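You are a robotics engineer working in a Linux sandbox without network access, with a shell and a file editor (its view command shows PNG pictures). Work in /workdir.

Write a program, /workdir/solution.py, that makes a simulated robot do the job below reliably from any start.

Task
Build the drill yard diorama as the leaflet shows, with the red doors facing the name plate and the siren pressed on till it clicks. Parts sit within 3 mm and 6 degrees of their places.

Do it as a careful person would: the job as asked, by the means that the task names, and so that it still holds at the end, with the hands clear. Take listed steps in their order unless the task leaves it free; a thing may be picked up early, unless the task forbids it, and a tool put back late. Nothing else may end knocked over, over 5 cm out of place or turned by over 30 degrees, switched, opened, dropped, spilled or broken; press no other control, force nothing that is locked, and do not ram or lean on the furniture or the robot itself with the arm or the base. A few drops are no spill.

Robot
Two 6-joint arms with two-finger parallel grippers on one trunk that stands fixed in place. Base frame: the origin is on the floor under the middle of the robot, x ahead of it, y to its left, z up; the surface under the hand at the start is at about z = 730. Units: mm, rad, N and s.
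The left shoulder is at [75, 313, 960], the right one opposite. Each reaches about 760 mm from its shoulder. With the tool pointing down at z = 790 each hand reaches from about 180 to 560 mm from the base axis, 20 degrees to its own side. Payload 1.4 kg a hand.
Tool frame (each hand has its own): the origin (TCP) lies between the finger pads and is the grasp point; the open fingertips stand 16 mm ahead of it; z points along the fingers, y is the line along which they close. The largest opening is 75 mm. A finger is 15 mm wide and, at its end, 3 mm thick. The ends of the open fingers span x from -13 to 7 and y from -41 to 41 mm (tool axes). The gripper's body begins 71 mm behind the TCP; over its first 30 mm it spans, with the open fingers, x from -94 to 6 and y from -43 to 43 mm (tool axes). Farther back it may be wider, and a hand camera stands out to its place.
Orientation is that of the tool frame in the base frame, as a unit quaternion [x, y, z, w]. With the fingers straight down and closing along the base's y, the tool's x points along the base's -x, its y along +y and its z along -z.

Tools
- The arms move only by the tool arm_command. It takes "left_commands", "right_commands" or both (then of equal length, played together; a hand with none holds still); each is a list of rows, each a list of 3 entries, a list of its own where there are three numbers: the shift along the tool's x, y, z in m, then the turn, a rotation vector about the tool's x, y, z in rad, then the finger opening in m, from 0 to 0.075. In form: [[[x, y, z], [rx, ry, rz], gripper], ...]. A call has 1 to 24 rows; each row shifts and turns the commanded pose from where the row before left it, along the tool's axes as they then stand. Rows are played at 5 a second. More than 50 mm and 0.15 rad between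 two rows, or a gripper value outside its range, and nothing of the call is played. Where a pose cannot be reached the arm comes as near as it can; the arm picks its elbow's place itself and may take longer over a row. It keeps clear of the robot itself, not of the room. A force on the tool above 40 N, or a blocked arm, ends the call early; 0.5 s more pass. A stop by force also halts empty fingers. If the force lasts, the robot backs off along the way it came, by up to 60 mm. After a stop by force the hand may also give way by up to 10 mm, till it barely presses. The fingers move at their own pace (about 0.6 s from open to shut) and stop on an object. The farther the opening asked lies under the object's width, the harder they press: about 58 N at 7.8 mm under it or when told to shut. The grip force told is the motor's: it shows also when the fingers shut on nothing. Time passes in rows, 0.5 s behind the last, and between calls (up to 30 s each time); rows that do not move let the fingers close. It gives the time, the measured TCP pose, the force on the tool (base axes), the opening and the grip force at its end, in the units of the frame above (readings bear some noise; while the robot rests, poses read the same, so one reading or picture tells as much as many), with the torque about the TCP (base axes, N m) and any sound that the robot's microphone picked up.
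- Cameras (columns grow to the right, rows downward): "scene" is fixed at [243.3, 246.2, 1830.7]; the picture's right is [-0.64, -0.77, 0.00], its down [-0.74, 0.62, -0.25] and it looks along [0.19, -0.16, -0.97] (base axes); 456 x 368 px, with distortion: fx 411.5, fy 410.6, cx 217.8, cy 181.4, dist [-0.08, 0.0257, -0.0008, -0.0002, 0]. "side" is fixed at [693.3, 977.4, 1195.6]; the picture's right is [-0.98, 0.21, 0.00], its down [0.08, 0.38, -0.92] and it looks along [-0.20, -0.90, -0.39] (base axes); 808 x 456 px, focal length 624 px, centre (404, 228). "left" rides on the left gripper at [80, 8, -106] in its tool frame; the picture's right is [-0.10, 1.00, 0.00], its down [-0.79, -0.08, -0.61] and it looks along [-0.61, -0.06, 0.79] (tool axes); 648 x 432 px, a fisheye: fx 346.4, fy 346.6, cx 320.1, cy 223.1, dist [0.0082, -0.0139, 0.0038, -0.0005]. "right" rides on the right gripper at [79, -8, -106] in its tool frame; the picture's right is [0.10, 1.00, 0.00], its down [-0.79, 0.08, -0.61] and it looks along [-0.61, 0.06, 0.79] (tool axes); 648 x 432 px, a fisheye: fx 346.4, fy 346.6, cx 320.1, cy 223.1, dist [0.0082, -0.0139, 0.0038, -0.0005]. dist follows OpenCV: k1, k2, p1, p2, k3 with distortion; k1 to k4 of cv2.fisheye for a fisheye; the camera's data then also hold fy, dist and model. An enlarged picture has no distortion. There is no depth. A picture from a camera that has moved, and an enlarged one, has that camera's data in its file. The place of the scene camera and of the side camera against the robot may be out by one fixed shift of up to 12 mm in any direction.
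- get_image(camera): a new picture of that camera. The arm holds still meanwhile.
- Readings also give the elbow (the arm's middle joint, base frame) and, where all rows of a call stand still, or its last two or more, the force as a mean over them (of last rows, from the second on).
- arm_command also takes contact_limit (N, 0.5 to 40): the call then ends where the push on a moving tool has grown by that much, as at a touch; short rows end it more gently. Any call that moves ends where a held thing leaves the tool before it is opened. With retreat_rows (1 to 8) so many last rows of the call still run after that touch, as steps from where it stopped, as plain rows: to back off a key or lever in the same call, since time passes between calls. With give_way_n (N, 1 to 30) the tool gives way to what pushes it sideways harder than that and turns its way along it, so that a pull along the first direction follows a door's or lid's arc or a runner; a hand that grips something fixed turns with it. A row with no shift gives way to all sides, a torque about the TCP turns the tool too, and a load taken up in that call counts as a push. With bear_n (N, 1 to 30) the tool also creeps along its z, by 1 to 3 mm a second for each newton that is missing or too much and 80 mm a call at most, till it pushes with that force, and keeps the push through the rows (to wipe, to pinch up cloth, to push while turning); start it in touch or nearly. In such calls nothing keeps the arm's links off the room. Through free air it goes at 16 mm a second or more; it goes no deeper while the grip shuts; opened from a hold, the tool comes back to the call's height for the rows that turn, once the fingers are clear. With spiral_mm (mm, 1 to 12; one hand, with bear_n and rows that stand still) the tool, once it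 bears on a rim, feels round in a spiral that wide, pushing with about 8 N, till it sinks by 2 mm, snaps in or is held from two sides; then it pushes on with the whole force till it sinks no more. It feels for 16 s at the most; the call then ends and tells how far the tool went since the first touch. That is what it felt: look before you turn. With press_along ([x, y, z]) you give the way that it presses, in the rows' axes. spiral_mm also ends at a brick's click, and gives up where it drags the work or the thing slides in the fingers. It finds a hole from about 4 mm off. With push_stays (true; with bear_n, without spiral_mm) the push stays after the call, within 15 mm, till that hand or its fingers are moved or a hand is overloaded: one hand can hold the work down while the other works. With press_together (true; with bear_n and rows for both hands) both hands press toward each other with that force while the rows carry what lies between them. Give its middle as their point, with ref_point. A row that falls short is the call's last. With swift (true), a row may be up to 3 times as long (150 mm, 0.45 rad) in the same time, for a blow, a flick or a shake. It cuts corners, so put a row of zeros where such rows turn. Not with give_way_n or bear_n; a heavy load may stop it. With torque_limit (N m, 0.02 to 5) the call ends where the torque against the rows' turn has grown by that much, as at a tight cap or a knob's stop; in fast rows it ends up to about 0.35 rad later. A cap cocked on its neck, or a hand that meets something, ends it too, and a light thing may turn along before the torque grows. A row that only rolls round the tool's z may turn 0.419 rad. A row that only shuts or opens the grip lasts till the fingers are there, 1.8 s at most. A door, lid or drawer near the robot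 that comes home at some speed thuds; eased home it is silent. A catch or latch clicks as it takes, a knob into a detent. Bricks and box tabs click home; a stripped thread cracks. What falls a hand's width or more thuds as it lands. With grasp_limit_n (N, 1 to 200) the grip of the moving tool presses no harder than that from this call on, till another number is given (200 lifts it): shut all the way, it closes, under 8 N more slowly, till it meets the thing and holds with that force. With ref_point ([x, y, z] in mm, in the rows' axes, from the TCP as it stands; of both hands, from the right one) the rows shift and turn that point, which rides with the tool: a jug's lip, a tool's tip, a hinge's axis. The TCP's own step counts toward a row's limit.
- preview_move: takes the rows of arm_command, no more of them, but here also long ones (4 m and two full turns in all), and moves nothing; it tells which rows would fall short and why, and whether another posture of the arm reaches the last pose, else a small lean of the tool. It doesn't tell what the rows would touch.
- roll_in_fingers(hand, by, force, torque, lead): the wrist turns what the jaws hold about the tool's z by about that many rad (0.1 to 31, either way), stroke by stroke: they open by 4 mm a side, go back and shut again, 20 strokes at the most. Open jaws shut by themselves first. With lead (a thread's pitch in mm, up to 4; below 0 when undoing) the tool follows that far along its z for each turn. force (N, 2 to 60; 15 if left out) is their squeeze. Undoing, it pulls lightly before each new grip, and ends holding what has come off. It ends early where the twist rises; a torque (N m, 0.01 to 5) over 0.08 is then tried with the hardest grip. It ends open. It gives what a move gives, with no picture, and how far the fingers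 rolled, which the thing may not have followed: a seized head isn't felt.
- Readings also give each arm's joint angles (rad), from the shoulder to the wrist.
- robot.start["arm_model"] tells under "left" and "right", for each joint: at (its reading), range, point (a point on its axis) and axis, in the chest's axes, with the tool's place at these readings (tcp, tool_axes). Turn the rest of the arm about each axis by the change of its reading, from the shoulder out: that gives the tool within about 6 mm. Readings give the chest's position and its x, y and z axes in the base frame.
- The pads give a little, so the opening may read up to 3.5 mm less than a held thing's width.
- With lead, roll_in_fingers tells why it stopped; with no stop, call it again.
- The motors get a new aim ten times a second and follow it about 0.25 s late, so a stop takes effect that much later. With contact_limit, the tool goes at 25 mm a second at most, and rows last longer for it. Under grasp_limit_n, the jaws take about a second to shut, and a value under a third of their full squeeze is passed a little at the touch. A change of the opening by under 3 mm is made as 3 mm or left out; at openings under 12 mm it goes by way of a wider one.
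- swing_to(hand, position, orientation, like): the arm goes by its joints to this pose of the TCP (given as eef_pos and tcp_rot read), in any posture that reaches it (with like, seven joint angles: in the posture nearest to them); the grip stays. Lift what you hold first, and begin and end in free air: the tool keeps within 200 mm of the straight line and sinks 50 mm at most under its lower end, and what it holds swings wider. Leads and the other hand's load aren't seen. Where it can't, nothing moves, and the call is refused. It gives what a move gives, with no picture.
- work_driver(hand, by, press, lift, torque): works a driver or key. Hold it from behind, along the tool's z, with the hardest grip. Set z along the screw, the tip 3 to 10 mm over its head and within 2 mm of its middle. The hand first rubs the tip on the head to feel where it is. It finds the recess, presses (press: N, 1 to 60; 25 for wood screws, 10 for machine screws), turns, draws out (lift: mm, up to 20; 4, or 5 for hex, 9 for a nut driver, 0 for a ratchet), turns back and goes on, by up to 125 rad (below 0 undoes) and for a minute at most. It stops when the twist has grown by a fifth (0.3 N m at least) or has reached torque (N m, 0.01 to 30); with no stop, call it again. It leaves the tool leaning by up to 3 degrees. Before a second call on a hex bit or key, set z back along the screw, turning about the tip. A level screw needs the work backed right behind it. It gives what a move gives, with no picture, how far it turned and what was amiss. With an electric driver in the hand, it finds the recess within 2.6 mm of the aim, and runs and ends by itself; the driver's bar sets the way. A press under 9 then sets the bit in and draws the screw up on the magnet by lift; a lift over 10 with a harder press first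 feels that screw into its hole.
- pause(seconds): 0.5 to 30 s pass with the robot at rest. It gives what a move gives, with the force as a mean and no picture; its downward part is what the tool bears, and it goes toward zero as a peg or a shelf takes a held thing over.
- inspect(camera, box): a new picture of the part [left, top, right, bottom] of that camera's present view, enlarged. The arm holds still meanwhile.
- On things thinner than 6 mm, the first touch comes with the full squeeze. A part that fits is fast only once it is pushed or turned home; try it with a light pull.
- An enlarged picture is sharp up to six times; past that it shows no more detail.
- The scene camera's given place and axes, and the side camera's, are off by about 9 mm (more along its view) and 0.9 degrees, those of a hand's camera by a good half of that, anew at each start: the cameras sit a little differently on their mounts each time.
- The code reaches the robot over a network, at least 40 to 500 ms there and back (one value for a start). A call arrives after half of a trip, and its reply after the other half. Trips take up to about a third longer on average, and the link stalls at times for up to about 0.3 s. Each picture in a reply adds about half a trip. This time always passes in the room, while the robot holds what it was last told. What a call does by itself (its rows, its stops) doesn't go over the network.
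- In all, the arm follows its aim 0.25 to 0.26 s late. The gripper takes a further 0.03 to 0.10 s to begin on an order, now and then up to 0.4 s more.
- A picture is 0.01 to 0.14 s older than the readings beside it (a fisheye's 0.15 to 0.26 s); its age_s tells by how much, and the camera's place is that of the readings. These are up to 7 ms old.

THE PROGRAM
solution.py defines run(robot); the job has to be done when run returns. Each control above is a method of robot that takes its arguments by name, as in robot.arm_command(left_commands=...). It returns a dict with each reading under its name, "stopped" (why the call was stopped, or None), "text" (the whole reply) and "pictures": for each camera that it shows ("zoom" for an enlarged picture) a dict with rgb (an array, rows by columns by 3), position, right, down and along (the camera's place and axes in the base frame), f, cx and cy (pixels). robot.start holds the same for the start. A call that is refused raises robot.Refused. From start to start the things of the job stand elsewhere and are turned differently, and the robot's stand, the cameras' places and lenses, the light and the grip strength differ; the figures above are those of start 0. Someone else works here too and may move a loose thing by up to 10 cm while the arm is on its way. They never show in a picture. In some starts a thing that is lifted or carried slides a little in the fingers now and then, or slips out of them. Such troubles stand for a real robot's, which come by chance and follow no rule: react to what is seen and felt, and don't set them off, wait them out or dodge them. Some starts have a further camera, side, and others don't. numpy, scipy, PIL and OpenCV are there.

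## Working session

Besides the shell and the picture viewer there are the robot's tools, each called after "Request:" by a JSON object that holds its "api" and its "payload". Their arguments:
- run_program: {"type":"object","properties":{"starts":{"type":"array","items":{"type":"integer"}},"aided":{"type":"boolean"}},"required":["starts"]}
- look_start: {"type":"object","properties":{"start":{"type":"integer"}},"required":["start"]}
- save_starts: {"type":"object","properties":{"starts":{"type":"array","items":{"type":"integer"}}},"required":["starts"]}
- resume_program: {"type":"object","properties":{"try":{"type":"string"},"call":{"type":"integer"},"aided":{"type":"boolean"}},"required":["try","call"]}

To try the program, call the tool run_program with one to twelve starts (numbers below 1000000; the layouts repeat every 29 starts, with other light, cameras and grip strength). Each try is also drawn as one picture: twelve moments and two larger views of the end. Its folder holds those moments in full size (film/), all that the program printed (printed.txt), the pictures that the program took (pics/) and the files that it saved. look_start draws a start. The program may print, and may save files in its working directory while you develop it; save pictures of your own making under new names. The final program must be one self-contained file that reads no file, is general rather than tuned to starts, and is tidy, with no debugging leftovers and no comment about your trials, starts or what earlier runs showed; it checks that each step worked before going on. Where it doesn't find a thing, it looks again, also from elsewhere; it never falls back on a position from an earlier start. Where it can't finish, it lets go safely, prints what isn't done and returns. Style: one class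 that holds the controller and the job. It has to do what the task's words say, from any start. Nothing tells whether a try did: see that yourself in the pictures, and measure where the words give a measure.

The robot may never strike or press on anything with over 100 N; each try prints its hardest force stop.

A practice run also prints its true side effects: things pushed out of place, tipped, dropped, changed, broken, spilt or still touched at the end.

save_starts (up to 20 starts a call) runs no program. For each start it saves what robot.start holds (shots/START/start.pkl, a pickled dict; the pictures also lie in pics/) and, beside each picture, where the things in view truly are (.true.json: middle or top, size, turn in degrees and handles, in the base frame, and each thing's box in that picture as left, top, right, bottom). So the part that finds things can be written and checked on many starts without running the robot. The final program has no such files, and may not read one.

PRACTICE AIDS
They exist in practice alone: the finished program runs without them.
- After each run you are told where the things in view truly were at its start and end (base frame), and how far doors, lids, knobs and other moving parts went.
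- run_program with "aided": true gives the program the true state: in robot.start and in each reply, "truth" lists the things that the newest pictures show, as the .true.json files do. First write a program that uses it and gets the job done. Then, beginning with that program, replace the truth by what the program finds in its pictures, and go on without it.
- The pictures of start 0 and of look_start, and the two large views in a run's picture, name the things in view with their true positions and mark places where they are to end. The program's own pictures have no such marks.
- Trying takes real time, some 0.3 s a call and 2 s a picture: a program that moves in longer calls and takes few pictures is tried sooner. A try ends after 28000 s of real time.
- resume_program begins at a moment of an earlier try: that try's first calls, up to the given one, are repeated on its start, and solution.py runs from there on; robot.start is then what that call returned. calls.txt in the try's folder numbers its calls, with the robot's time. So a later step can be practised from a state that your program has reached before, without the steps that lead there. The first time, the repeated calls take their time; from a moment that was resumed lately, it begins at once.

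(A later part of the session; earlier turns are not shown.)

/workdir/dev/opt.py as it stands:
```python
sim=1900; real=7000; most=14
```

View /tmp/m443.png

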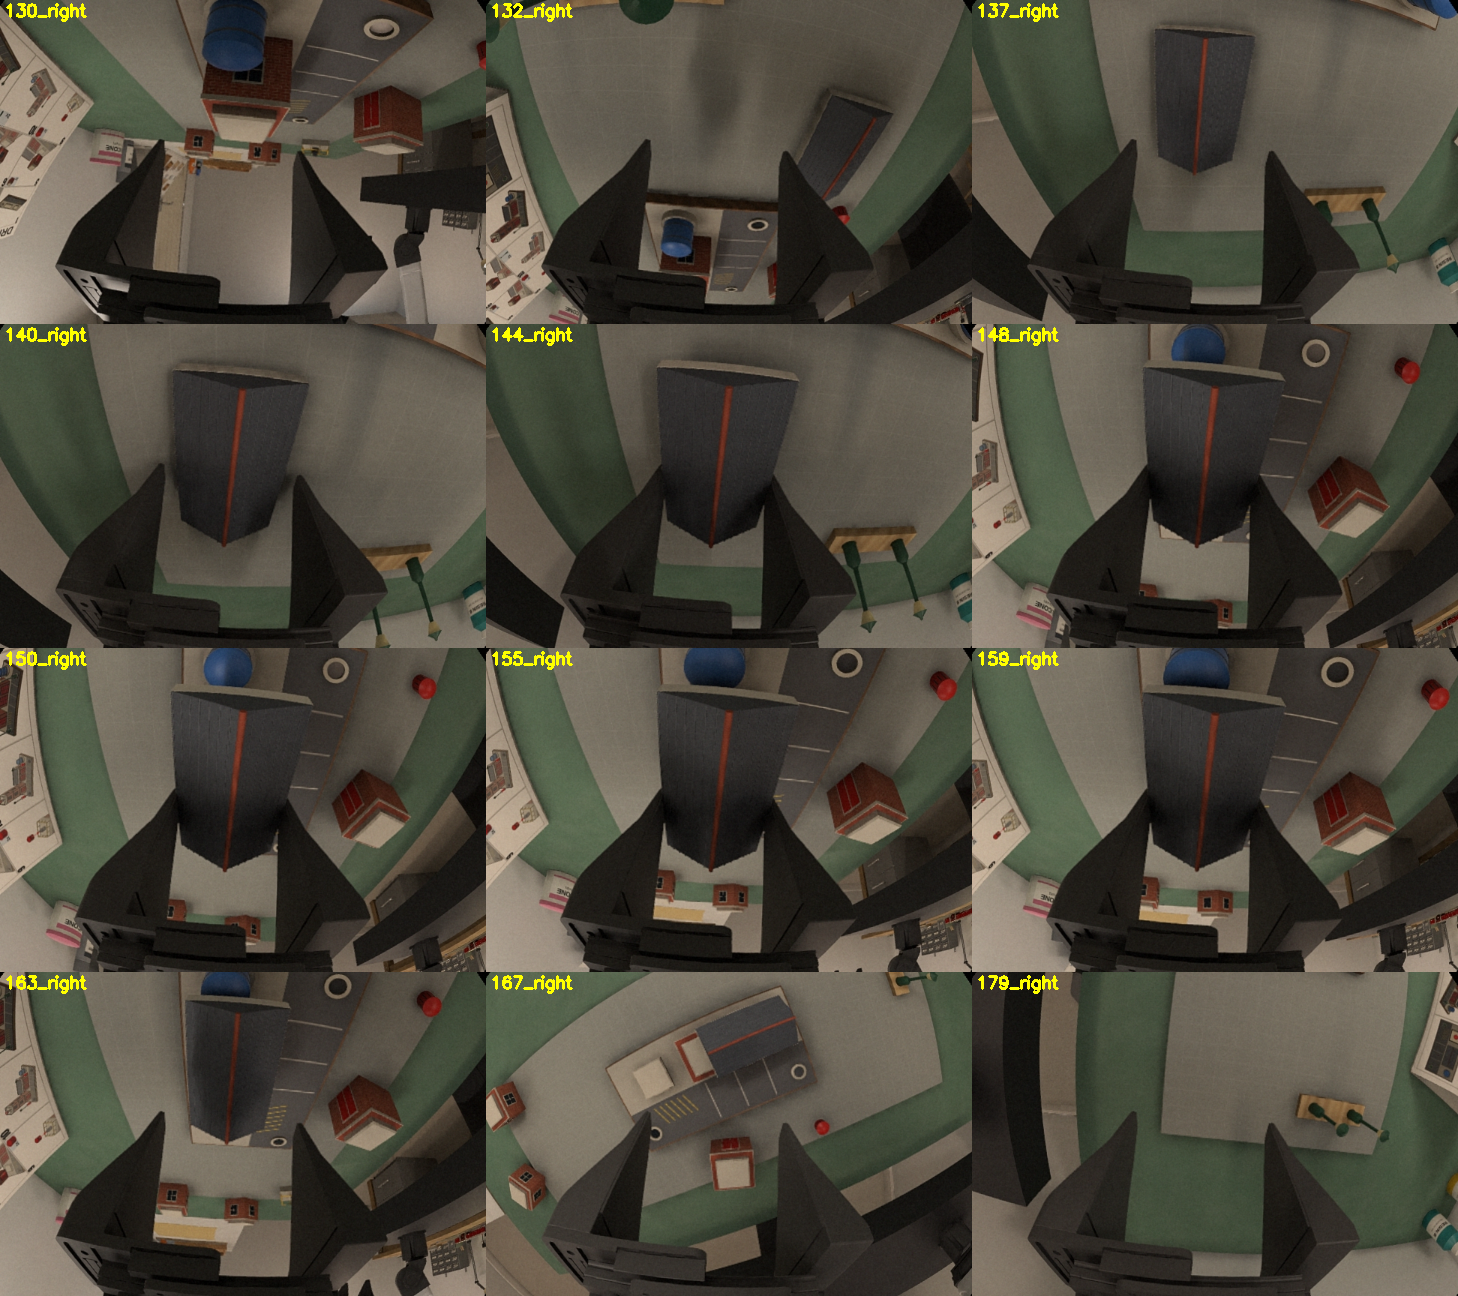

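```bash
cd /workdir; echo 'sim=340; real=7000; most=14' > dev/opt.py; ./build.sh dev/tail_dev.py; cat dev/trace.py; cat src/c_vision.py
```

```text
2088 solution.py
"""Development tracer: exec'd in the solution's namespace."""
import time as _t, traceback as _tb, pickle as _pk
_NAMES={'tower ground storey':'ground storey','tower window storey':'window storey','tower roof deck':'roof deck','model pump house':'pump house','pump house roof':'roof','model water butt':'water butt','model lantern post':'lantern post','model siren':'siren','diorama base':'base'}
def traced(robot,out='trace.txt'):
    np.set_printoptions(precision=1,suppress=True,linewidth=200)
    F=open(out,'w'); D=[0]
    def say(*a): print('%3d %5.0f'%(robot.n,robot.time),' '*D[0],*a,file=F,flush=True)
    def nm(a):
        if isinstance(a,Bag): return a.name if hasattr(a,'name') else a.sort.name if getattr(a,'sort',None) else ''
        return ''
    class Traced(Builder):
        pass
    def wrap(name,after=None):
        f=getattr(Builder,name)
        def g(s,*a,**k):
            say(name,*[nm(x) for x in a]); D[0]+=1
            try: r=f(s,*a,**k)
            except Exception as e:
                if D[0]==1: say('!!',repr(e),*([_tb.format_exc()] if type(e) is not RuntimeError else []))
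                raise
            finally: D[0]-=1
            if after: after(s,r,*a)
            return r
        setattr(Traced,name,g)
    for n in 'seek_base set_down survey seek shove walk_round pick put aim lower press release withdraw review overview lose reconsider'.split(): wrap(n)
    def tilt(T): return np.arccos(np.clip(-T[2,2],-1,1))/DEG
    wrap('plan_shove',lambda s,r,part,step: say('  ->',r[0].name,r[2].contact,r[2].way,r[2].length,'tilt %.0f'%tilt(r[1][1]),'to',at(r[2].place,part.sort.middle)))
    wrap('plan_pick',lambda s,r,part,step,_: r and say('  ->',r[0].name,'at',s.where(part)[:3,3],'pinch',at(r[1],PINCH),'tilt %.0f'%tilt(s.where(part)@r[1]),'askew'*(not np.allclose(r[1],r[2]))))
    wrap('plan_put',lambda s,r,arm,step: r and say('  ->',r.bearer.sort.name,s.over(r,0)[:3,3],'tilt %.0f'%tilt(s.over(r,0)@inv(arm.load.T))))
    mis0=globals().get('_mis0') or misfit; globals()['_mis0']=mis0
    def mis1(sort,T,seat):
        r=mis0(sort,T,seat)
        if r[0]<30: say('  misfit',twist_between(seat,T)[:3],'%.1fd'%r[2])
        return r
    globals()['misfit']=mis1
    fits=[]; fit0=globals().get('_fit0') or fit; globals()['_fit0']=fit0
    def fit1(*a,**k):
        r=fit0(*a,**k); fits.append(r); return r
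    globals()['fit']=fit1
    line=[]
    def take_in(s,view,camera,node,*a):
        g=Builder.take_in(s,view,camera,node,*a); r=fits[-1]; del fits[:]
        if r.edges>=12 and (node.parent is camera.parent or not g or norm(r.twist[:3])>1.5 or node is s.base or any(node is x for x in s._subj)):
            line.append('%s%s %.2f/%.0f %.1fmm %.1fd'%('' if g else 'NO ',nm(node)[:6],r.match,r.edges,norm(r.twist[:3]),norm(r.twist[3:])/DEG))
        return g
    Traced.take_in=take_in; Traced._subj=()
    def study(s,view,camera,*subj):
        s._subj=subj; s._view=view; del line[:]; r=Builder.study(s,view,camera,*subj); say('see',camera.name,'; '.join(line))
        _pk.dump((robot.n,view.T,view.f,view.c,[(t.sort.name,s.where(t)) for t in s.things()],camera.parent and (s.where(camera.parent),camera.parent.width)),S); S.flush()
        return r
    Traced.study=study; S=open(out+'.pk','wb')
    def nudge(s,arm,now,goal,*a):
        r=Builder.nudge(s,arm,now,goal,*a); t=twist_between(now,goal)
        say('  miss',t[:3],t[3:]/DEG,'%.1f'%r[1],'step',(r[0]*1000).round().astype(int)); return r
    Traced.nudge=nudge
    def grip(s,arm,o,**k): Builder.grip(s,arm,o,**k); say('grip',o,'->',arm.width)
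    Traced.grip=grip
    def travel(s,arm,*a,**k):
        s._carry=arm.load is not None and not k.get('parking')
        try: return Builder.travel(s,arm,*a,**k)
        finally: s._carry=False
    Traced.travel=travel; _rng=np.random.default_rng()
    def send(s,arm,c,**k):
        p=arm.load; hz=getattr(s,'_drop',{}).get(p and p.sort.name,0)
        if getattr(s,'_carry',0) and p and hz and getattr(p,'drops',0)<getattr(s,'_each',1) and len(c)>4 and _rng.random()<hz:
            row=int(_rng.integers(2,max(3,min(len(c)-2,getattr(s,"_rows",20))))); p.drops=getattr(p,'drops',0)+1
            robot.open_from=(row,min(75,arm.width+5))
            try: Builder.send(s,arm,c[:row+3])
            finally: robot.open_from=None
            say('TEST DROP',p.sort.name,'row',row,'of',len(c),'at',tool_at(arm.side,c[max(row-1,0)])[:3,3]); s._carry=False
            Builder.send(s,arm,[arm.command]*2); s.lose(p); s._bad=getattr(s,'_bad',0)-1; raise RuntimeError('test: the held thing left the tool in row %d'%row)
        Builder.send(s,arm,c,**k); snd=[l for l in robot.last['text'].split('\n') if 'heard' in l or 'reach' in l or 'short' in l]
        if snd or norm(arm.force)>5: say('  F',arm.force,s.where(arm)[:3,3],*snd)
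    Traced.send=send
    def late(name):
        f=getattr(Traced,name)
        def g(s,arm,target):
            p=arm.load; hz=getattr(s,'_late',{}).get(name,{}).get(p.sort.name,0)
            if hz and target.depth and not getattr(p,'late'+name,0):
                setattr(p,'late'+name,1)
                if _rng.random()<hz:
                    say('TEST LATE',name,p.sort.name); s.grip(arm,min(75,arm.width+6)); s.lose(p); s._bad=getattr(s,'_bad',0)-1; raise RuntimeError('test: late')
            return f(s,arm,target)
        setattr(Traced,name,g)
    late('aim'); late('lower')
    put0=Traced.put
    def put(s,arm):
        p=arm.load; hz=getattr(s,'_toss',{}).get(p.sort.name,0)
        if hz and not getattr(p,'tossed',0):
            p.tossed=1
            if _rng.random()<hz:
                T=s.where(p); hand=np.r_[hand_balls(arm.width,75),np.pad(at(p.T,p.sort.skin),((0,0),(0,1)))]
                for i in range(900):
                    axis=T[:3,0]*_rng.choice([-1,1]) if p.sort.name in('pump house','roof') else unit(_rng.normal(size=3)*(1,1,0))
                    c=at(T,p.sort.middle); q=c+(s.seat(arm.step)[:3,3]-c)*_rng.random()*(1,1,0)+_rng.normal(size=3)*(25,25,0); q[2]=739+p.sort.radius*.7+_rng.uniform(15,45)+i/20
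                    U=shift(q-c)@about(c,np.r_[0,0,0,axis*_rng.uniform(*getattr(s,'_tilt',(55,80)))*DEG])@T; j=joints_for(arm.side,U@inv(p.T))
                    if strain(j-s.offsets(arm))<1.5 and s.gaps(arm,j[None],hand,s.obstacles(p))[0]>12:
                        Builder.travel(s,arm,j); say('TEST TOSS',p.sort.name,q); s.lose(p); s.grip(arm,75); s._bad=getattr(s,'_bad',0)-1; raise RuntimeError('test: tossed')
        return put0(s,arm)
    Traced.put=put
    def see_load(s,arm,*a):
        p=arm.load
        try: Builder.see_load(s,arm,*a)
        finally:
            if arm.load:
                say('  load %.2f'%p.score,at(p.T,p.sort.middle),'axis',(p.T[:3,2]*100).round().astype(int),'anchor',at(arm.hold,p.sort.middle))
                c=arm.camera; v=s._view; _pk.dump((robot.n,s.where(c),v.f,v.c,[(t.sort.name,s.where(t)) for t in s.things()],(s.where(arm),arm.width)),S); S.flush()
    Traced.see_load=see_load
    globals()['print']=lambda *a,**k: __import__('builtins').print(*a,**k) if k else None if 'test:' in a[0] else __import__('builtins').print(*[x[:90] if type(x) is str else x for x in a])
    def attempt(s,*a):
        r=Builder.attempt(s,*a); s._bad=getattr(s,'_bad',0)+(not r)
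        if s._bad>getattr(s,'_most',99): raise robot.Cap('setbacks')
        return r
    Traced.attempt=attempt
    def search(s,*a):
        was=[p.known for p in s.parts]; Builder.search(s,*a)
        new=[(p.sort.name,at(s.where(p),p.sort.middle).round().astype(int).tolist(),round(float(s.where(p)[2,2]),2)) for p,w in zip(s.parts,was) if p.known and not w]
        if new: say('found',*new)
    Traced.search=search
    def seated(s,part,step):
        r=Builder.seated(s,part,step)
        if r: say('SEATED',part.sort.name)
        return r
    kinds={id(v):k for k,v in globals().items() if isinstance(v,Bag)}
    class P(_pk.Pickler):
        def persistent_id(self,o): return kinds.get(id(o))
    def advance(s,step):
        if sum(bool(x.part) for x in s.steps)>=getattr(s,'_upto',99): raise robot.Cap('upto')
        st={k:v for k,v in s.__dict__.items() if k!='robot' and k[0]!='_' and not callable(v)}; P(open('state_%03d.pk'%robot.n,'wb')).dump(st)
        return Builder.advance(s,step)
    Traced.advance=advance
    Traced.seated=seated
    return Traced,say
def restore(b,path):
    class U(_pk.Unpickler):
        def persistent_load(self,k): return globals()[k]
    b.__dict__.update(U(open(path,'rb')).load())
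# ---------------------------------------------------------------- pictures

def view_of(picture):
    """A picture with its camera; T is the camera's pose: right, down, along and place."""
    axes = np.array([picture["right"], picture["down"], picture["along"]], float).T
    return Bag(rgb=picture["rgb"], T=pose(Rotation.from_matrix(axes).as_matrix(), picture["position"]),
               f=np.array([picture["f"], picture.get("fy", picture["f"])]),
               c=np.array([picture["cx"], picture["cy"]]) - 0.5,
               model=picture.get("model"), dist=picture.get("dist"), blurred={}, cast=np.zeros(3))


def bend(view, r):
    """How far from the picture's middle, in focal lengths, a ray of slope r lands."""
    k = view.dist
    if view.model == "fisheye":
        t = np.arctan(r)
        return t * (1 + t**2 * (k[0] + t**2 * (k[1] + t**2 * (k[2] + t**2 * k[3]))))
    if view.model == "radial":
        return r * (1 + k[0] * r**2 + k[1] * r**4)
    return r


def project(view, points):
    p = (np.asarray(points, float) - view.T[:3, 3]) @ view.T[:3, :3]
    slope = p[..., :2] / np.maximum(p[..., 2:], 1e-3)
    r = norm(slope)[..., None] + 1e-9
    return slope / r * bend(view, r) * view.f + view.c


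def rays_through(view, pixels):
    flat = (np.asarray(pixels, float) - view.c) / view.f
    slopes = np.tan(np.linspace(0, 1.4, 400))
    r = np.interp(norm(flat), bend(view, slopes), slopes)[..., None]
    return unit(np.concatenate([unit(flat) * r, np.ones_like(r)], -1)) @ view.T[:3, :3].T


def inside(view, pixels, margin=0):
    size = np.array(view.rgb.shape[1::-1])
    return ((pixels >= margin) & (pixels <= size - 1 - margin)).all(-1)


def sample(view, pixels, step=1.0):
    """The picture's colours at a table of pixels, smoothed to suit their spacing."""
    level = int(round(2 * np.log2(max(step, 1))))
    if level not in view.blurred:
        view.blurred[level] = cv2.GaussianBlur(view.rgb.astype(np.float32), (0, 0), 0.55 * 2 ** (level / 2))
    return cv2.remap(view.blurred[level], pixels.astype(np.float32), None, cv2.INTER_LINEAR,
                     borderMode=cv2.BORDER_REPLICATE)


def cast(things, eye, rays):
    """For rays from one point: how far each goes, the shaded colour it meets and that thing's number."""
    depth = np.full(len(rays), np.inf)
    colour = np.full((len(rays), 3), 140.0)
    which = np.full(len(rays), -1)
    for number, (form, T) in enumerate(things):
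        origin, local = at(inv(T), eye), rays @ T[:3, :3] + 1e-9
        low, high = (form.low - origin) / local, (form.high - origin) / local
        enter, leave = np.minimum(low, high).max(1), np.maximum(low, high).min(1)
        near = np.flatnonzero((enter <= leave) & (leave > 0) & (enter < depth))
        if not len(near):
            continue
        slant = (form.planes[:, :3] @ local[near].T).astype(np.float32)
        reach = -(form.planes @ np.r_[origin, 1]).astype(np.float32)[:, None] / slant
        enter = np.maximum.reduceat(np.where(slant < 0, reach, -np.inf), form.starts)
        leave = np.minimum.reduceat(np.where(slant > 0, reach, np.inf), form.starts)
        first = enter[~form.hole]
        for start, end in zip(enter[form.hole], leave[form.hole]):
            first = np.where((start < first + 0.05) & (first < end), end, first)
        first = np.where((first < leave[~form.hole]) & (first > 0), first, np.inf)
        piece, first = np.flatnonzero(~form.hole)[first.argmin(0)], first.min(0)
        hit = first < depth[near]
        own = (form.owner[:, None] == piece[hit]) | form.hole[form.owner, None]
        plane = ((reach[:, hit] == first[hit]) & own).argmax(0)
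        up = form.planes[plane, :3] @ T[2, :3] * np.where(form.hole[form.owner[plane]], -1, 1)
        depth[near[hit]], which[near[hit]] = first[hit], number
        colour[near[hit]] = form.colours[plane] * (0.72 + 0.28 * up)[:, None]
    return depth, colour, which


def edge_points(view, things, others, step, most):
    """Points on the things' visible edges, with the colours expected across each."""
    eye = view.T[:3, 3]
    ends = []
    for form, T in things:
        facing = np.einsum("eij,ej->ei", form.edges[:, 2:], at(inv(T), eye) - form.edges[:, 0]) > 0
        shown = form.sharp & (facing.any(1) | form.hollow) | (facing[:, 0] != facing[:, 1]) & ~form.hollow
        ends.append(at(T, form.edges[shown, :2].reshape(-1, 3)).reshape(-1, 2, 3))
    a, b = np.vstack(ends).transpose(1, 0, 2)
    length = norm(unit(a - eye) - unit(b - eye)) * view.f[0]
    total = np.cumsum(length)
    spacing = max(2 * step, total[-1] / (6 * most))
    marks = np.arange(0.5, total[-1] / spacing) * spacing
    edge = np.minimum(np.searchsorted(total, marks), len(a) - 1)
    points = b[edge] + (a - b)[edge] * ((total[edge] - marks) / length[edge])[:, None]
    keep = np.flatnonzero(inside(view, project(view, points), 3 * step))
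    distance = norm(points[keep] - eye)
    for forms, give in ((things, 0.25), (others, 3)):
        shown = cast(forms, eye, unit(points[keep] - eye))[0] > distance - give
        keep, distance = keep[shown], distance[shown]
    length, keep = len(keep) * spacing, keep[np.linspace(0, len(keep) - 1, min(len(keep), most)).astype(int)]
    points, tangent = points[keep], unit(b - a)[edge[keep]]
    normal = unit(np.cross(points - eye, tangent))
    pitch = norm(points - eye) * step / view.f[0]
    across = points[:, None] + (normal * pitch[:, None])[:, None] * np.arange(-2.5, 3)[:, None]
    rays = unit(across.reshape(-1, 3) - eye)
    (depth, colours, _), (behind, background, _) = cast(things, eye, rays), cast(others, eye, rays)
    colours = np.where((depth < behind + 3)[:, None], colours, background).reshape(-1, 6, 3)
    return Bag(points=points, tangent=tangent, normal=normal, pitch=pitch, colours=colours, length=length)


OPPONENT = np.array([[0.33, 0.33, 0.33], [2.7, -2.7, 0], [1.25, 1.25, -2.5]], np.float32).T


def edge_likeness(view, e, step, reach):
    """How well the picture matches each expected edge, for shifts of -reach to reach steps across it."""
    pixel = project(view, e.points)
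    across = project(view, e.points + e.normal * e.pitch[:, None]) - pixel
    along = unit(project(view, e.points + e.tangent * 0.1) - pixel) * 1.5 * step
    line = pixel[:, None] + across[:, None] * np.arange(-reach - 3.5, reach + 4)[:, None]
    seen = sum(sample(view, line + along[:, None] * k, step) for k in (-1, 0, 1)) / 3
    window = np.lib.stride_tricks.sliding_window_view
    level = window(seen.mean(2), 8, 1).mean(2) + 12
    seen = window(np.diff(seen, axis=1) @ OPPONENT, 7, 1)
    steps = np.pad(np.diff(e.colours, axis=1) @ OPPONENT, ((0, 0), (2, 2), (0, 0)))
    wanted = 0.3 * steps[:, :-2] + 0.4 * steps[:, 1:-1] + 0.3 * steps[:, 2:]
    wanted = (wanted / (e.colours.mean((1, 2)) + 12)[:, None, None]).transpose(0, 2, 1)
    strength = (wanted**2).sum((1, 2))
    match = np.einsum("nsck,nck->ns", seen, wanted) / level
    energy = np.einsum("nsck,nsck->ns", seen, seen) / level**2
    likeness = np.maximum(2 * match / (strength[:, None] + energy + 0.001), 0) ** 2
    return likeness * inside(view, line[:, 4:-3]), strength / (strength + 0.01)


DRAWS = np.random.default_rng(0).normal(size=(3000, 6)) * np.linspace(0, 1.4, 3000)[:, None] ** 0.3


def settle(likeness, weight, slopes, rest, pull, twist, width):
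    """From a first twist on, draw the edges to the likeliest shifts nearby. Returns twist and information."""
    shifts = np.arange(likeness.shape[1]) - likeness.shape[1] // 2
    for width in np.geomspace(max(width, 1.0), 0.9, 7):
        near = likeness * np.exp(-0.5 * ((shifts - (slopes @ twist)[:, None]) / width) ** 2)
        mass = near.sum(1) + 1e-9
        goal = slopes @ twist + 1.5 * (near @ shifts / mass - slopes @ twist)
        trust = weight * near.max(1) ** 2 / (near.max(1) + 0.1)
        trust *= min(1, 60 / (trust.sum() + 1e-9)) / (0.45 * width) ** 2
        information = slopes.T @ (slopes * trust[:, None])
        twist = np.linalg.solve(information + pull, slopes.T @ (trust * goal) + pull @ rest)
    return twist, information


def fit(view, things, others, pivot, prior, most=260):
    """Move the things as one, within the prior covariance, till their edges match the picture.

    Returns the motion, its twist about the pivot, the picture's information on that twist,
    how much edge is in view, the share of it that matches (0 to 1) and the length of that in pixels.
    """
    pull = np.linalg.inv(prior)
    motion, twist, doubt = np.eye(4), np.zeros(6), prior
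    result = Bag(motion=motion, twist=twist, information=np.zeros((6, 6)), edges=0.0, match=0.0, support=0.0)
    scale = view.f[0] / np.mean([norm(T[:3, 3] - view.T[:3, 3]) for _, T in things])
    size = max(np.sort(form.high - form.low)[1] for form, _ in things) * scale
    finest = max(1.0, min(scale / 4, size / 30))
    step = finest
    for stage in range(3):
        moved = [(form, motion @ T) for form, T in things]
        centre = pivot + twist[:3]
        if stage == 0:
            lever = norm(things[0][1][:3, 3] - pivot) + size / scale / 2
            doubt_px = scale * np.sqrt(max(np.diag(prior)[:3]) + max(np.diag(prior)[3:]) * lever**2)
            step = np.clip(doubt_px / 5, finest, max(size / 22, finest))
        else:
            step = max(finest, step / 2.2) if stage == 1 else finest
        e = edge_points(view, moved, others, step, most if stage else most * 2 // 3)
        if len(e.points) < 8:
            return result
        slopes = np.c_[e.normal, np.cross(e.points - centre, e.normal)] / e.pitch[:, None]
        sway = np.sqrt(np.einsum("ni,ij,nj->n", slopes, doubt, slopes))
        reach = int(np.clip(2.5 * sway.max(), 6, 45))
        likeness, weight = edge_likeness(view, e, step, reach)
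        firsts, width = [np.zeros(6)], 2.0 if stage == 1 else 1.3
        if stage == 0 and sway.mean() > 1.2:
            width = np.clip(sway.mean() / 4, 1.2, 3)
            soft = cv2.GaussianBlur(likeness.astype(np.float32), (int(4 * width) | 1, 1), width * 0.8)
            soft = np.pad(soft * weight[:, None].astype(np.float32), ((0, 0), (1, 1)))
            draws = DRAWS @ np.linalg.cholesky(prior).T
            column = np.clip((slopes @ draws.T + reach + 1.5).astype(np.int32), 0, 2 * reach + 2)
            firsts = draws[np.argsort(-np.take_along_axis(soft, column, 1).sum(0))[:6]]
        best = None
        for first in firsts:
            change, information = settle(likeness, weight, slopes, -twist, pull, first, width)
            column = np.clip(slopes @ change + reach, 0, 2 * reach)
            close = np.exp(-0.5 * ((np.arange(2 * reach + 1) - column[:, None]) / 1.2) ** 2)
            match = weight @ (likeness * close).max(1) / (weight.sum() + 1e-9)
            merit = match - 0.004 * (twist + change) @ pull @ (twist + change)
            if best is None or merit > best[0]:
                best = merit, match, change, information
        _, match, change, information = best
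        motion = about(centre, change) @ motion
        twist = np.r_[at(motion, pivot) - pivot, turn_of(motion)]
        doubt = np.linalg.inv(information + pull)
    error, span = 0.12 + 0.2 / scale, np.ptp(e.points, axis=0).max()  # errors that all edges may share
    ray = unit(e.points.mean(0) - view.T[:3, 3])
    shared = spread(error, error / span / DEG)
    shared[:3, :3] += np.outer(ray, ray) * (2.5 * error * view.f[0] / scale / span) ** 2
    damping = np.linalg.inv(np.eye(6) + information @ shared)
    twist = np.linalg.solve(damping @ information + pull, damping @ (information + pull) @ twist)
    return Bag(motion=about(pivot, twist), twist=twist, information=damping @ information, edges=weight.sum(),
               match=match, support=max(match - 0.1, 0) * weight.mean() * e.length)


def tints(rgb):
    """Brightness, red against green and yellow against blue, as logarithms."""
    return np.log(np.asarray(rgb, np.float32) + 8) @ np.array([[1 / 3, 1, 0.5], [1 / 3, -1, 0.5], [1 / 3, 0, -1]], np.float32)


TINT_SCALE = np.array([0.3, 0.14, 0.16], np.float32)


def seen_tints(view, points, grain):
    """The tints that a table of points shows, over spots of grain mm, freed of the camera's colour cast."""
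    step = grain * view.f[0] / norm(points - view.T[:3, 3]).mean()
    return tints(sample(view, project(view, points), step)) - view.cast


def balance(view, things, plain):
    """Take the picture's colour cast from where it shows the thing with the number plain."""
    height, width = view.rgb.shape[:2]
    pixels = np.stack(np.meshgrid(np.linspace(5, width - 5, 28), np.linspace(5, height - 5, 24)), -1)
    _, colour, which = cast(things, view.T[:3, 3], rays_through(view, pixels).reshape(-1, 3))
    if (which == plain).sum() > 25:
        view.cast = np.median((tints(sample(view, pixels, 2)).reshape(-1, 3) - tints(colour))[which == plain], 0)


def agreement(view, sort, T, others, shade=0.25):
    """The share of a thing that is in plain view, and the share of that which has the right colours."""
    eye = view.T[:3, 3]
    spots = at(T, sort.form.low + SPOTS * (sort.form.high - sort.form.low))
    rays = unit(spots - eye)
    depth, colour, which = cast([(sort.form, T)], eye, rays)
    own = which == 0
    shown = own & (cast(others, eye, rays)[0] > depth) & inside(view, project(view, spots))
    if shown.sum() < 12:
        return 0.0, 0.0
    wanted, seen = tints(colour[shown]), seen_tints(view, spots[None, shown], 1.5)[0]
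    wanted[:, 0] += np.clip(np.median(seen[:, 0] - wanted[:, 0]), -shade, 0)  # it may lie in shade
    wanted[:, 1:] *= np.clip((seen * wanted)[:, 1:].sum() / ((wanted[:, 1:] ** 2).sum() + 1e-6), 1, 1.5)
    off = (seen - wanted) / np.hypot(TINT_SCALE, wanted * (0, 0.2, 0.2))
    return shown.sum() / own.sum(), np.exp(-(off**2).sum(1) / 8).mean()


SPOTS = np.random.default_rng(1).random((500, 3))


def level_grid(centre, half, cell):
    xs, ys = (np.arange(-(h // cell), h // cell + 1) * cell for h in np.ones(2) * half)
    return centre + np.stack([*np.meshgrid(xs, ys), np.zeros((len(ys), len(xs)))], -1)


def patches(view, sort, key, centre, half, known):
    """The likeliest places, on a level around the centre, where a key colour of a sort shows outside known things."""
    cell = np.clip(sort.radius / 25, 1.5, 5)
    grid, eye = level_grid(centre, half, cell), view.T[:3, 3]
    off = seen_tints(view, grid, 1.5)[..., None, :] - tints(np.multiply([key, GREY, CLOTH], 0.95))
    sharp = norm(off / (0.3, 0.04, 0.04))
    coarse = grid[::3, ::3]
    free = cast(known, eye, unit(coarse.reshape(-1, 3) - eye))[2].reshape(coarse.shape[:2]) < 0
    free = cv2.resize(cv2.erode(free.astype(np.uint8), np.ones((3, 3))), grid.shape[1::-1])
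    likeness = np.exp(-0.5 * norm(off[..., 0, :] / TINT_SCALE) ** 2) * (sharp.argmin(-1) == 0)
    likeness *= free * inside(view, project(view, grid))
    width = min(sort.radius, 1.5 * sort.form.high[0]) / cell
    heat = cv2.GaussianBlur(likeness.astype(np.float32), (0, 0), width / 2)
    peaks = np.argwhere((heat == cv2.dilate(heat, np.ones((int(width) | 1,) * 2))) & (heat > 0.008))
    return [grid[i, j] for i, j in sorted(peaks, key=lambda p: -heat[p[0], p[1]])[:8 if key in (BRICK, STONE) else 4]]


def guesses(view, sort, rest, centre, half, ground, count=2):
    """The poses of a thing, lying in one way on the level of the centre, whose drawings best match the picture."""
    cell, eye = max(sort.radius / 16, 1.0), view.T[:3, 3]
    middle = at(rest, sort.middle)
    grid = level_grid(centre + Z * middle[2], np.add(half, 1.2 * sort.radius), cell)
    seen = np.ascontiguousarray(seen_tints(view, grid, cell) / TINT_SCALE, np.float32)
    patch = level_grid(centre + Z * middle[2], 1.2 * sort.radius, cell / 2)
    size = (len(patch) + 1) // 2
    rays = unit(patch.reshape(-1, 3) - eye)
    behind = cast(ground, eye, rays)[1]
    period = 360 // len(sort.turns) if abs(rest[2, 2]) > 0.99 else 360
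    found = []
    for yaw in np.arange(0, period, 15):
        T = shift(centre) @ spin(Z, yaw * DEG) @ shift(-middle[0], -middle[1], 0) @ rest
        _, colour, which = cast([(sort.form, T)], eye, rays)
        drawn = np.where(which[:, None] == 0, colour, behind).reshape(patch.shape).astype(np.float32)
        drawn = tints(cv2.GaussianBlur(drawn, (0, 0), 1.1)[::2, ::2]) / TINT_SCALE
        mask = cv2.dilate((which == 0).reshape(patch.shape[:2]).astype(np.uint8), np.ones((11, 11)))[::2, ::2]
        score = np.nan_to_num(cv2.matchTemplate(seen, drawn, cv2.TM_CCOEFF_NORMED, mask=mask), posinf=0)
        i, j = np.unravel_index(score.argmax(), score.shape)
        found.append((score[i, j], shift(grid[i + size // 2, j + size // 2] - centre - Z * middle[2]) @ T))
    return sorted(found, key=lambda guess: -guess[0])[:count]


def mosaic(whole, parts):
    """Enlarged pictures of one camera, joined into a single one."""
    f = parts[0].f
    corners = np.array([(corner - p.c) / p.f * f for p in parts for corner in (np.zeros(2), p.rgb.shape[1::-1])])
    size = tuple(np.ptp(corners, axis=0).astype(int))
    view = Bag(T=whole.T, f=f, c=-corners.min(0), model=None, dist=None, blurred={}, cast=whole.cast)
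    pixels = np.stack(np.meshgrid(*map(np.arange, size)), -1)
    view.rgb = sample(whole, project(whole, whole.T[:3, 3] + rays_through(view, pixels))).astype(np.uint8)
    for p in parts:
        warp = np.c_[np.diag(f / p.f), view.c - p.c * f / p.f]
        cv2.warpAffine(p.rgb, warp, size, view.rgb, borderMode=cv2.BORDER_TRANSPARENT)
    return view
```

Request:
{"api": "run_program", "payload": {"starts": [443]}}

```text
start 443: the program ran to its end; ended at 345 s after 188 calls; force stops 0; side effects: none; picture: runs/046_start443/film.png
truly, at the start (base frame, mm): tower ground storey middle [333.0, 28.0, 768.0], turned 72.0 degrees; tower window storey middle [583.0, 344.0, 768.0], turned 89.0 degrees; tower window storey middle [435.0, 408.0, 765.0], turned 41.0 degrees; tower roof deck middle [333.0, 323.0, 754.0], turned -73.0 degrees; model pump house middle [616.0, -29.0, 767.0], turned -90.0 degrees; pump house roof middle [467.0, -212.0, 752.0], turned -90.0 degrees; model water butt middle [422.0, -408.0, 744.0], turned 6.0 degrees; model lantern post middle [492.0, -317.0, 787.0], turned -90.0 degrees; model lantern post middle [552.0, -317.0, 787.0], turned -90.0 degrees; model siren middle [323.0, -114.0, 748.0], turned 32.0 degrees; diorama base middle [462.0, 3.0, 750.0], turned -90.0 degrees; diorama project board middle [462.0, 3.0, 739.0], turned -90.0 degrees
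truly, at the end (base frame, mm): tower ground storey middle [486.0, 75.0, 782.0], turned -90.0 degrees; tower window storey middle [486.0, 75.0, 832.0], turned 0.0 degrees; tower window storey middle [486.0, 75.0, 882.0], turned 0.0 degrees; tower roof deck middle [333.0, 323.0, 754.0], turned -73.0 degrees; model pump house middle [488.0, -25.0, 781.0], turned -90.0 degrees; pump house roof middle [488.0, -26.0, 814.0], turned -90.0 degrees; model water butt middle [496.0, -101.0, 772.0], turned 31.0 degrees; model lantern post middle [492.0, -317.0, 787.0], turned -90.0 degrees; model lantern post middle [552.0, -317.0, 787.0], turned -90.0 degrees; model siren middle [323.0, -114.0, 748.0], turned 32.0 degrees; diorama base middle [462.0, 3.0, 750.0], turned -90.0 degrees; diorama project board middle [462.0, 3.0, 739.0], turned -90.0 degrees
rec.Cap: cap
done 6 real 545 cpu 43 sim 344
```

```bash
cd /workdir; cp dev/cand_045.py solution.py; awk '/pick roof/{f=1} f{print} /SEATED roof/{exit}' runs/046_start443/trace.txt | cut -c1-190 | head -70; cat runs/045_start443/pics/144_right.json; echo; cat src/e_belief.py
```

```text
 99   180  pick roof roof
 99   180   plan_pick roof roof 
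 99   180     -> right at [ 461.5 -218.3  737.7] pinch [-16.   0.   8.] tilt 7 
101   184   see right base 0.48/239 3.6mm 0.6d; roof 0.64/235 1.9mm 1.0d; NO pump h 0.49/39 0.2mm 0.3d
103   188   see right base 0.42/237 1.9mm 0.3d; roof 0.63/235 1.2mm 0.4d; NO siren 0.12/13 0.2mm 0.1d
103   188     miss [-5.9  1.9 -3.8] [-0.2  0.8  0.2] 5.6 step [ 0  9  0 14 16  3]
104   190     miss [ 0.9 -0.1  0.1] [-1.2 -0.9  0. ] 1.0 step [ 0  0  0  0  0 13]
105   193   grip 0 -> 57.7
107   195   see right base 0.45/192 0.2mm 0.1d; NO pump h 0.40/18 0.2mm 0.3d
107   195     load 0.44 [-14.8   0.2  10. ] axis [-15   2 -99] anchor [-14.6   0.    9.9]
107   195  put right
107   195   plan_put right 
107   195     -> pump house [484.5 -31.1 799.1] tilt 9
109   199   see right base 0.52/248 1.2mm 0.2d; pump h 0.58/246 0.4mm 0.2d
109   199     load 0.39 [-14.8   0.2  10. ] axis [-15   2 -99] anchor [-14.8   0.2  10. ]
109   199   aim right 
111   202    see right base 0.52/246 1.5mm 0.3d; pump h 0.49/254 0.2mm 0.1d
111   202      load 0.40 [-14.8   0.2   9.9] axis [-15   2 -99] anchor [-14.8   0.2  10. ]
111   202      miss [-0.9 -0.9  0. ] [ 0.   0.1 -0.1] 1.7 step [0 0 0 5 0 0]
111   202   lower right 
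113   205    see right base 0.50/245 1.1mm 0.2d; pump h 0.44/250 0.1mm 0.0d
113   205      load 0.37 [-14.9   0.2  10. ] axis [-15   1 -99] anchor [-14.8   0.2  10. ]
113   205      misfit [-0.   0.6  6.1] 0.7d
113   205      miss [ 0.  -0.6 -8.6] [ 0.4 -0.6 -0.1] 10.8 step [  0   0  34 -35  -3   0]
115   208    see right base 0.50/245 0.8mm 0.2d; pump h 0.57/180 0.2mm 0.1d
115   208      load 0.40 [-14.8   0.2   9.9] axis [-15   1 -99] anchor [-14.8   0.2  10. ]
115   208      misfit [-0.4  0.   0.3] 0.4d
115   208   release right pump house
117   212    grip 75 -> 74.5
119   214    see right base 0.53/248 1.1mm 0.2d; roof 0.65/233 1.3mm 0.4d; NO window 0.66/25 0.3mm 0.0d
119   214    misfit [-0.1  0.3 -0.4] 0.2d
119   214  SEATED roof
{"position": [367.5, -124.2, 876.3], "right": [1.0, 0.0014, 0.0061], "down": [-0.0033, -0.7072, 0.707], "along": [0.0053, -0.707, -0.7073], "f": 346.4, "cx": 320.1, "cy": 223.1, "fy": 346.6, "dist": [0.0082, -0.0139, 0.0038, -0.0005], "model": "fisheye", "age_s": 0.253}
# ---------------------------------------------------------------- the job

JOINT_OFFSETS = np.array([0.8, 2, 2, 2.4, 0.8, 2.4]) * DEG  # how far a joint may lie from its reading
JOINT_PLAY = np.array([0.12, 0.12, 0.14, 0.16, 0.14, 0.25]) * DEG  # the part of that which changes with each move
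PARKED = {"left": (0.6, -0.36, 2.2, 1.3, 0, -0.8), "right": (-0.1, -0.36, 2.2, 1.3, 0, -0.8)}
CARRYING_GRIP, PRESSING_GRIP = 18, 58  # N; the hollow parts stand no hard grip
CLICKS = ("click", "snap")  # what the microphone makes of the siren's catch
SLIPS = [(drop, 0) for drop in (-5, 0, 6, 12, 18)] + [(0, swing) for swing in range(-90, 91, 12)]  # mm, degrees
TILT_DOUBT = 0.035  # rad by which the hand may lean other than planned
SEARCH = 1.4 * np.array([(0, 0), (1, 0), (-1, 0), (0, 1), (0, -1)])  # mm by which a blocked load is tried aside
HOVER = 4.5  # mm over the mouth of a seat
REGRASP = 6  # the cost of setting a part down on the way, against those of strain and of narrow gaps
WORKPLACE = (470, 270)  # half the length and width of the area around the board in which parts are sought


class Builder:
    """Builds the diorama with whichever arm suits each part.

    Arms, cameras and things are nodes, each with a pose in its parent's frame. One Kalman filter holds the
    doubt about them all, so every picture both places the things and corrects the arms' readings.
    """

    def __init__(self, robot):
        self.robot = robot
        self.nodes, self.doubt = [], np.zeros((0, 0))
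        self.arms = [self.add_arm(name) for name in SIDES]
        self.scene = self.add_camera("scene", None, spread(12, 0.7))
        self.trunk = self.add_thing(TRUNK, known=True)
        self.board = self.add_thing(BOARD)
        self.table, self.base = self.add_thing(TABLE, self.board), self.add_thing(BASE, self.board)
        self.leaflet = self.add_thing(LEAFLET)
        self.parts = [self.add_thing(sort)
                      for sort in (BUTT, SHELL, ROOF, STOREY, STOREY, STOREY, DECK, SIREN, POST, POST)]
        self.steps, self.tried = [], []
        self.surveyed = self.suspect = self.reviewed = False
        for sort, below, site, depth, play in STEPS:
            self.steps.append(Bag(sort=sort, below=None if below is None else self.steps[below], site=shift(site),
                                  depth=depth, play=play, part=None))

    # ------------------------------------------------------------ what is where

    def add_node(self, doubt, parent=None, **traits):
        slot = slice(len(self.doubt), len(self.doubt) + len(doubt))
        self.doubt = block_diag(self.doubt, doubt)
        self.nodes.append(Bag(**{"T": np.eye(4), "side": 0, "sort": None, **traits}, slot=slot, parent=parent))
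        return self.nodes[-1]

    def add_arm(self, name):
        arm = self.add_node(np.diag(np.r_[JOINT_OFFSETS, JOINT_PLAY] ** 2), name=name, side=SIDES[name],
                            errors=np.zeros(12), sag=np.zeros(6), drag=np.ones(6), opening=75.0, load=None, hold=None,
                            step=None, bias=None, misses=0, adrift=False)
        self.read(arm, self.robot.start)
        arm.command = arm.joints
        arm.camera = self.add_camera(name, arm, spread(4.6, 0.4))
        return arm

    def add_camera(self, name, arm, doubt):
        lens = view_of(self.robot.start["pictures"][name])
        T = inv(tool_at(arm.side, arm.joints)) @ lens.T if arm else lens.T
        return self.add_node(doubt, arm, name=name, lens=lens, T=T)

    def add_thing(self, sort, parent=None, known=False):
        return self.add_node(spread(0.01, 0.001), parent, sort=sort, plain=sort, known=known,
                             faces=np.zeros((4, 3)), hints=[], stops=[], sought=0, shoved=0, presses=0,
                             absent=False, clicked=False, score=0.3)

    def posture(self, arm):
        return arm.joints + arm.errors[:6] + arm.errors[6:]

    def where(self, node):
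        if node.side:
            return tool_at(node.side, self.posture(node))
        return self.where(node.parent) @ node.T if node.parent else node.T

    def move_node(self, node, T, doubt, parent=None):
        """Believe a thing to be at the pose T, with a doubt of its own given in the room's axes."""
        frame = self.where(parent) if parent else np.eye(4)
        axes = np.kron(np.eye(2), frame[:3, :3])
        node.T, node.parent, node.known = inv(frame) @ T, parent, True
        self.doubt[node.slot], self.doubt[:, node.slot] = 0, 0
        self.doubt[node.slot, node.slot] = axes.T @ doubt @ axes

    def loosen(self, node, mm, degrees):
        self.doubt[node.slot, node.slot] += spread(mm, degrees)

    def slopes(self, node, pivot):
        """How a node's pose, as a twist about the pivot, depends on all the filter's unknowns."""
        slopes = self.slopes(node.parent, pivot) if node.parent else np.zeros((6, len(self.doubt)))
        if node.side:
            slopes[:, node.slot] = np.tile(jacobian(node.side, self.posture(node), pivot), 2)
        else:
            R = self.where(node.parent)[:3, :3] if node.parent else np.eye(3)
            slopes[:, node.slot] = np.block([[R, skew(self.where(node)[:3, 3] - pivot) @ R], [0 * R, R]])
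        return slopes

    def correct(self, slopes, twist, information):
        """Take in a fit whose prior was the filter's own doubt."""
        gain = self.doubt @ slopes.T
        prior = slopes @ gain
        change = gain @ np.linalg.solve(prior, twist)
        self.doubt -= gain @ information @ np.linalg.inv(np.eye(6) + prior @ information) @ gain.T
        self.doubt = (self.doubt + self.doubt.T) / 2
        for node in self.nodes:
            if node.side:
                node.errors += change[node.slot]
                continue
            step, axis = change[node.slot], node.T[:3, 2]
            if node.sort and node.sort.round:
                step[3:] -= axis * (axis @ step[3:])
            node.T = about(node.T[:3, 3], step) @ node.T

    def things(self, *without):
        return [node for node in self.nodes if node.sort and node.known and not any(node is n for n in without)]

    def built(self, part):
        return any(part is step.part for step in self.steps)

    def covered(self, part):
        return any(other.parent is part for other in self.parts)

    def obstacles(self, *without):
        return [(thing.sort, self.where(thing)) for thing in self.things(*without)]

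    def scenery(self, camera, *without):
        """All that may show in a camera's picture, as forms with poses."""
        forms = [(sort.form, T) for sort, T in self.obstacles(*without)]
        arm = camera.parent
        return forms + [(fingers(round(arm.width)), self.where(arm))] if arm else forms
```

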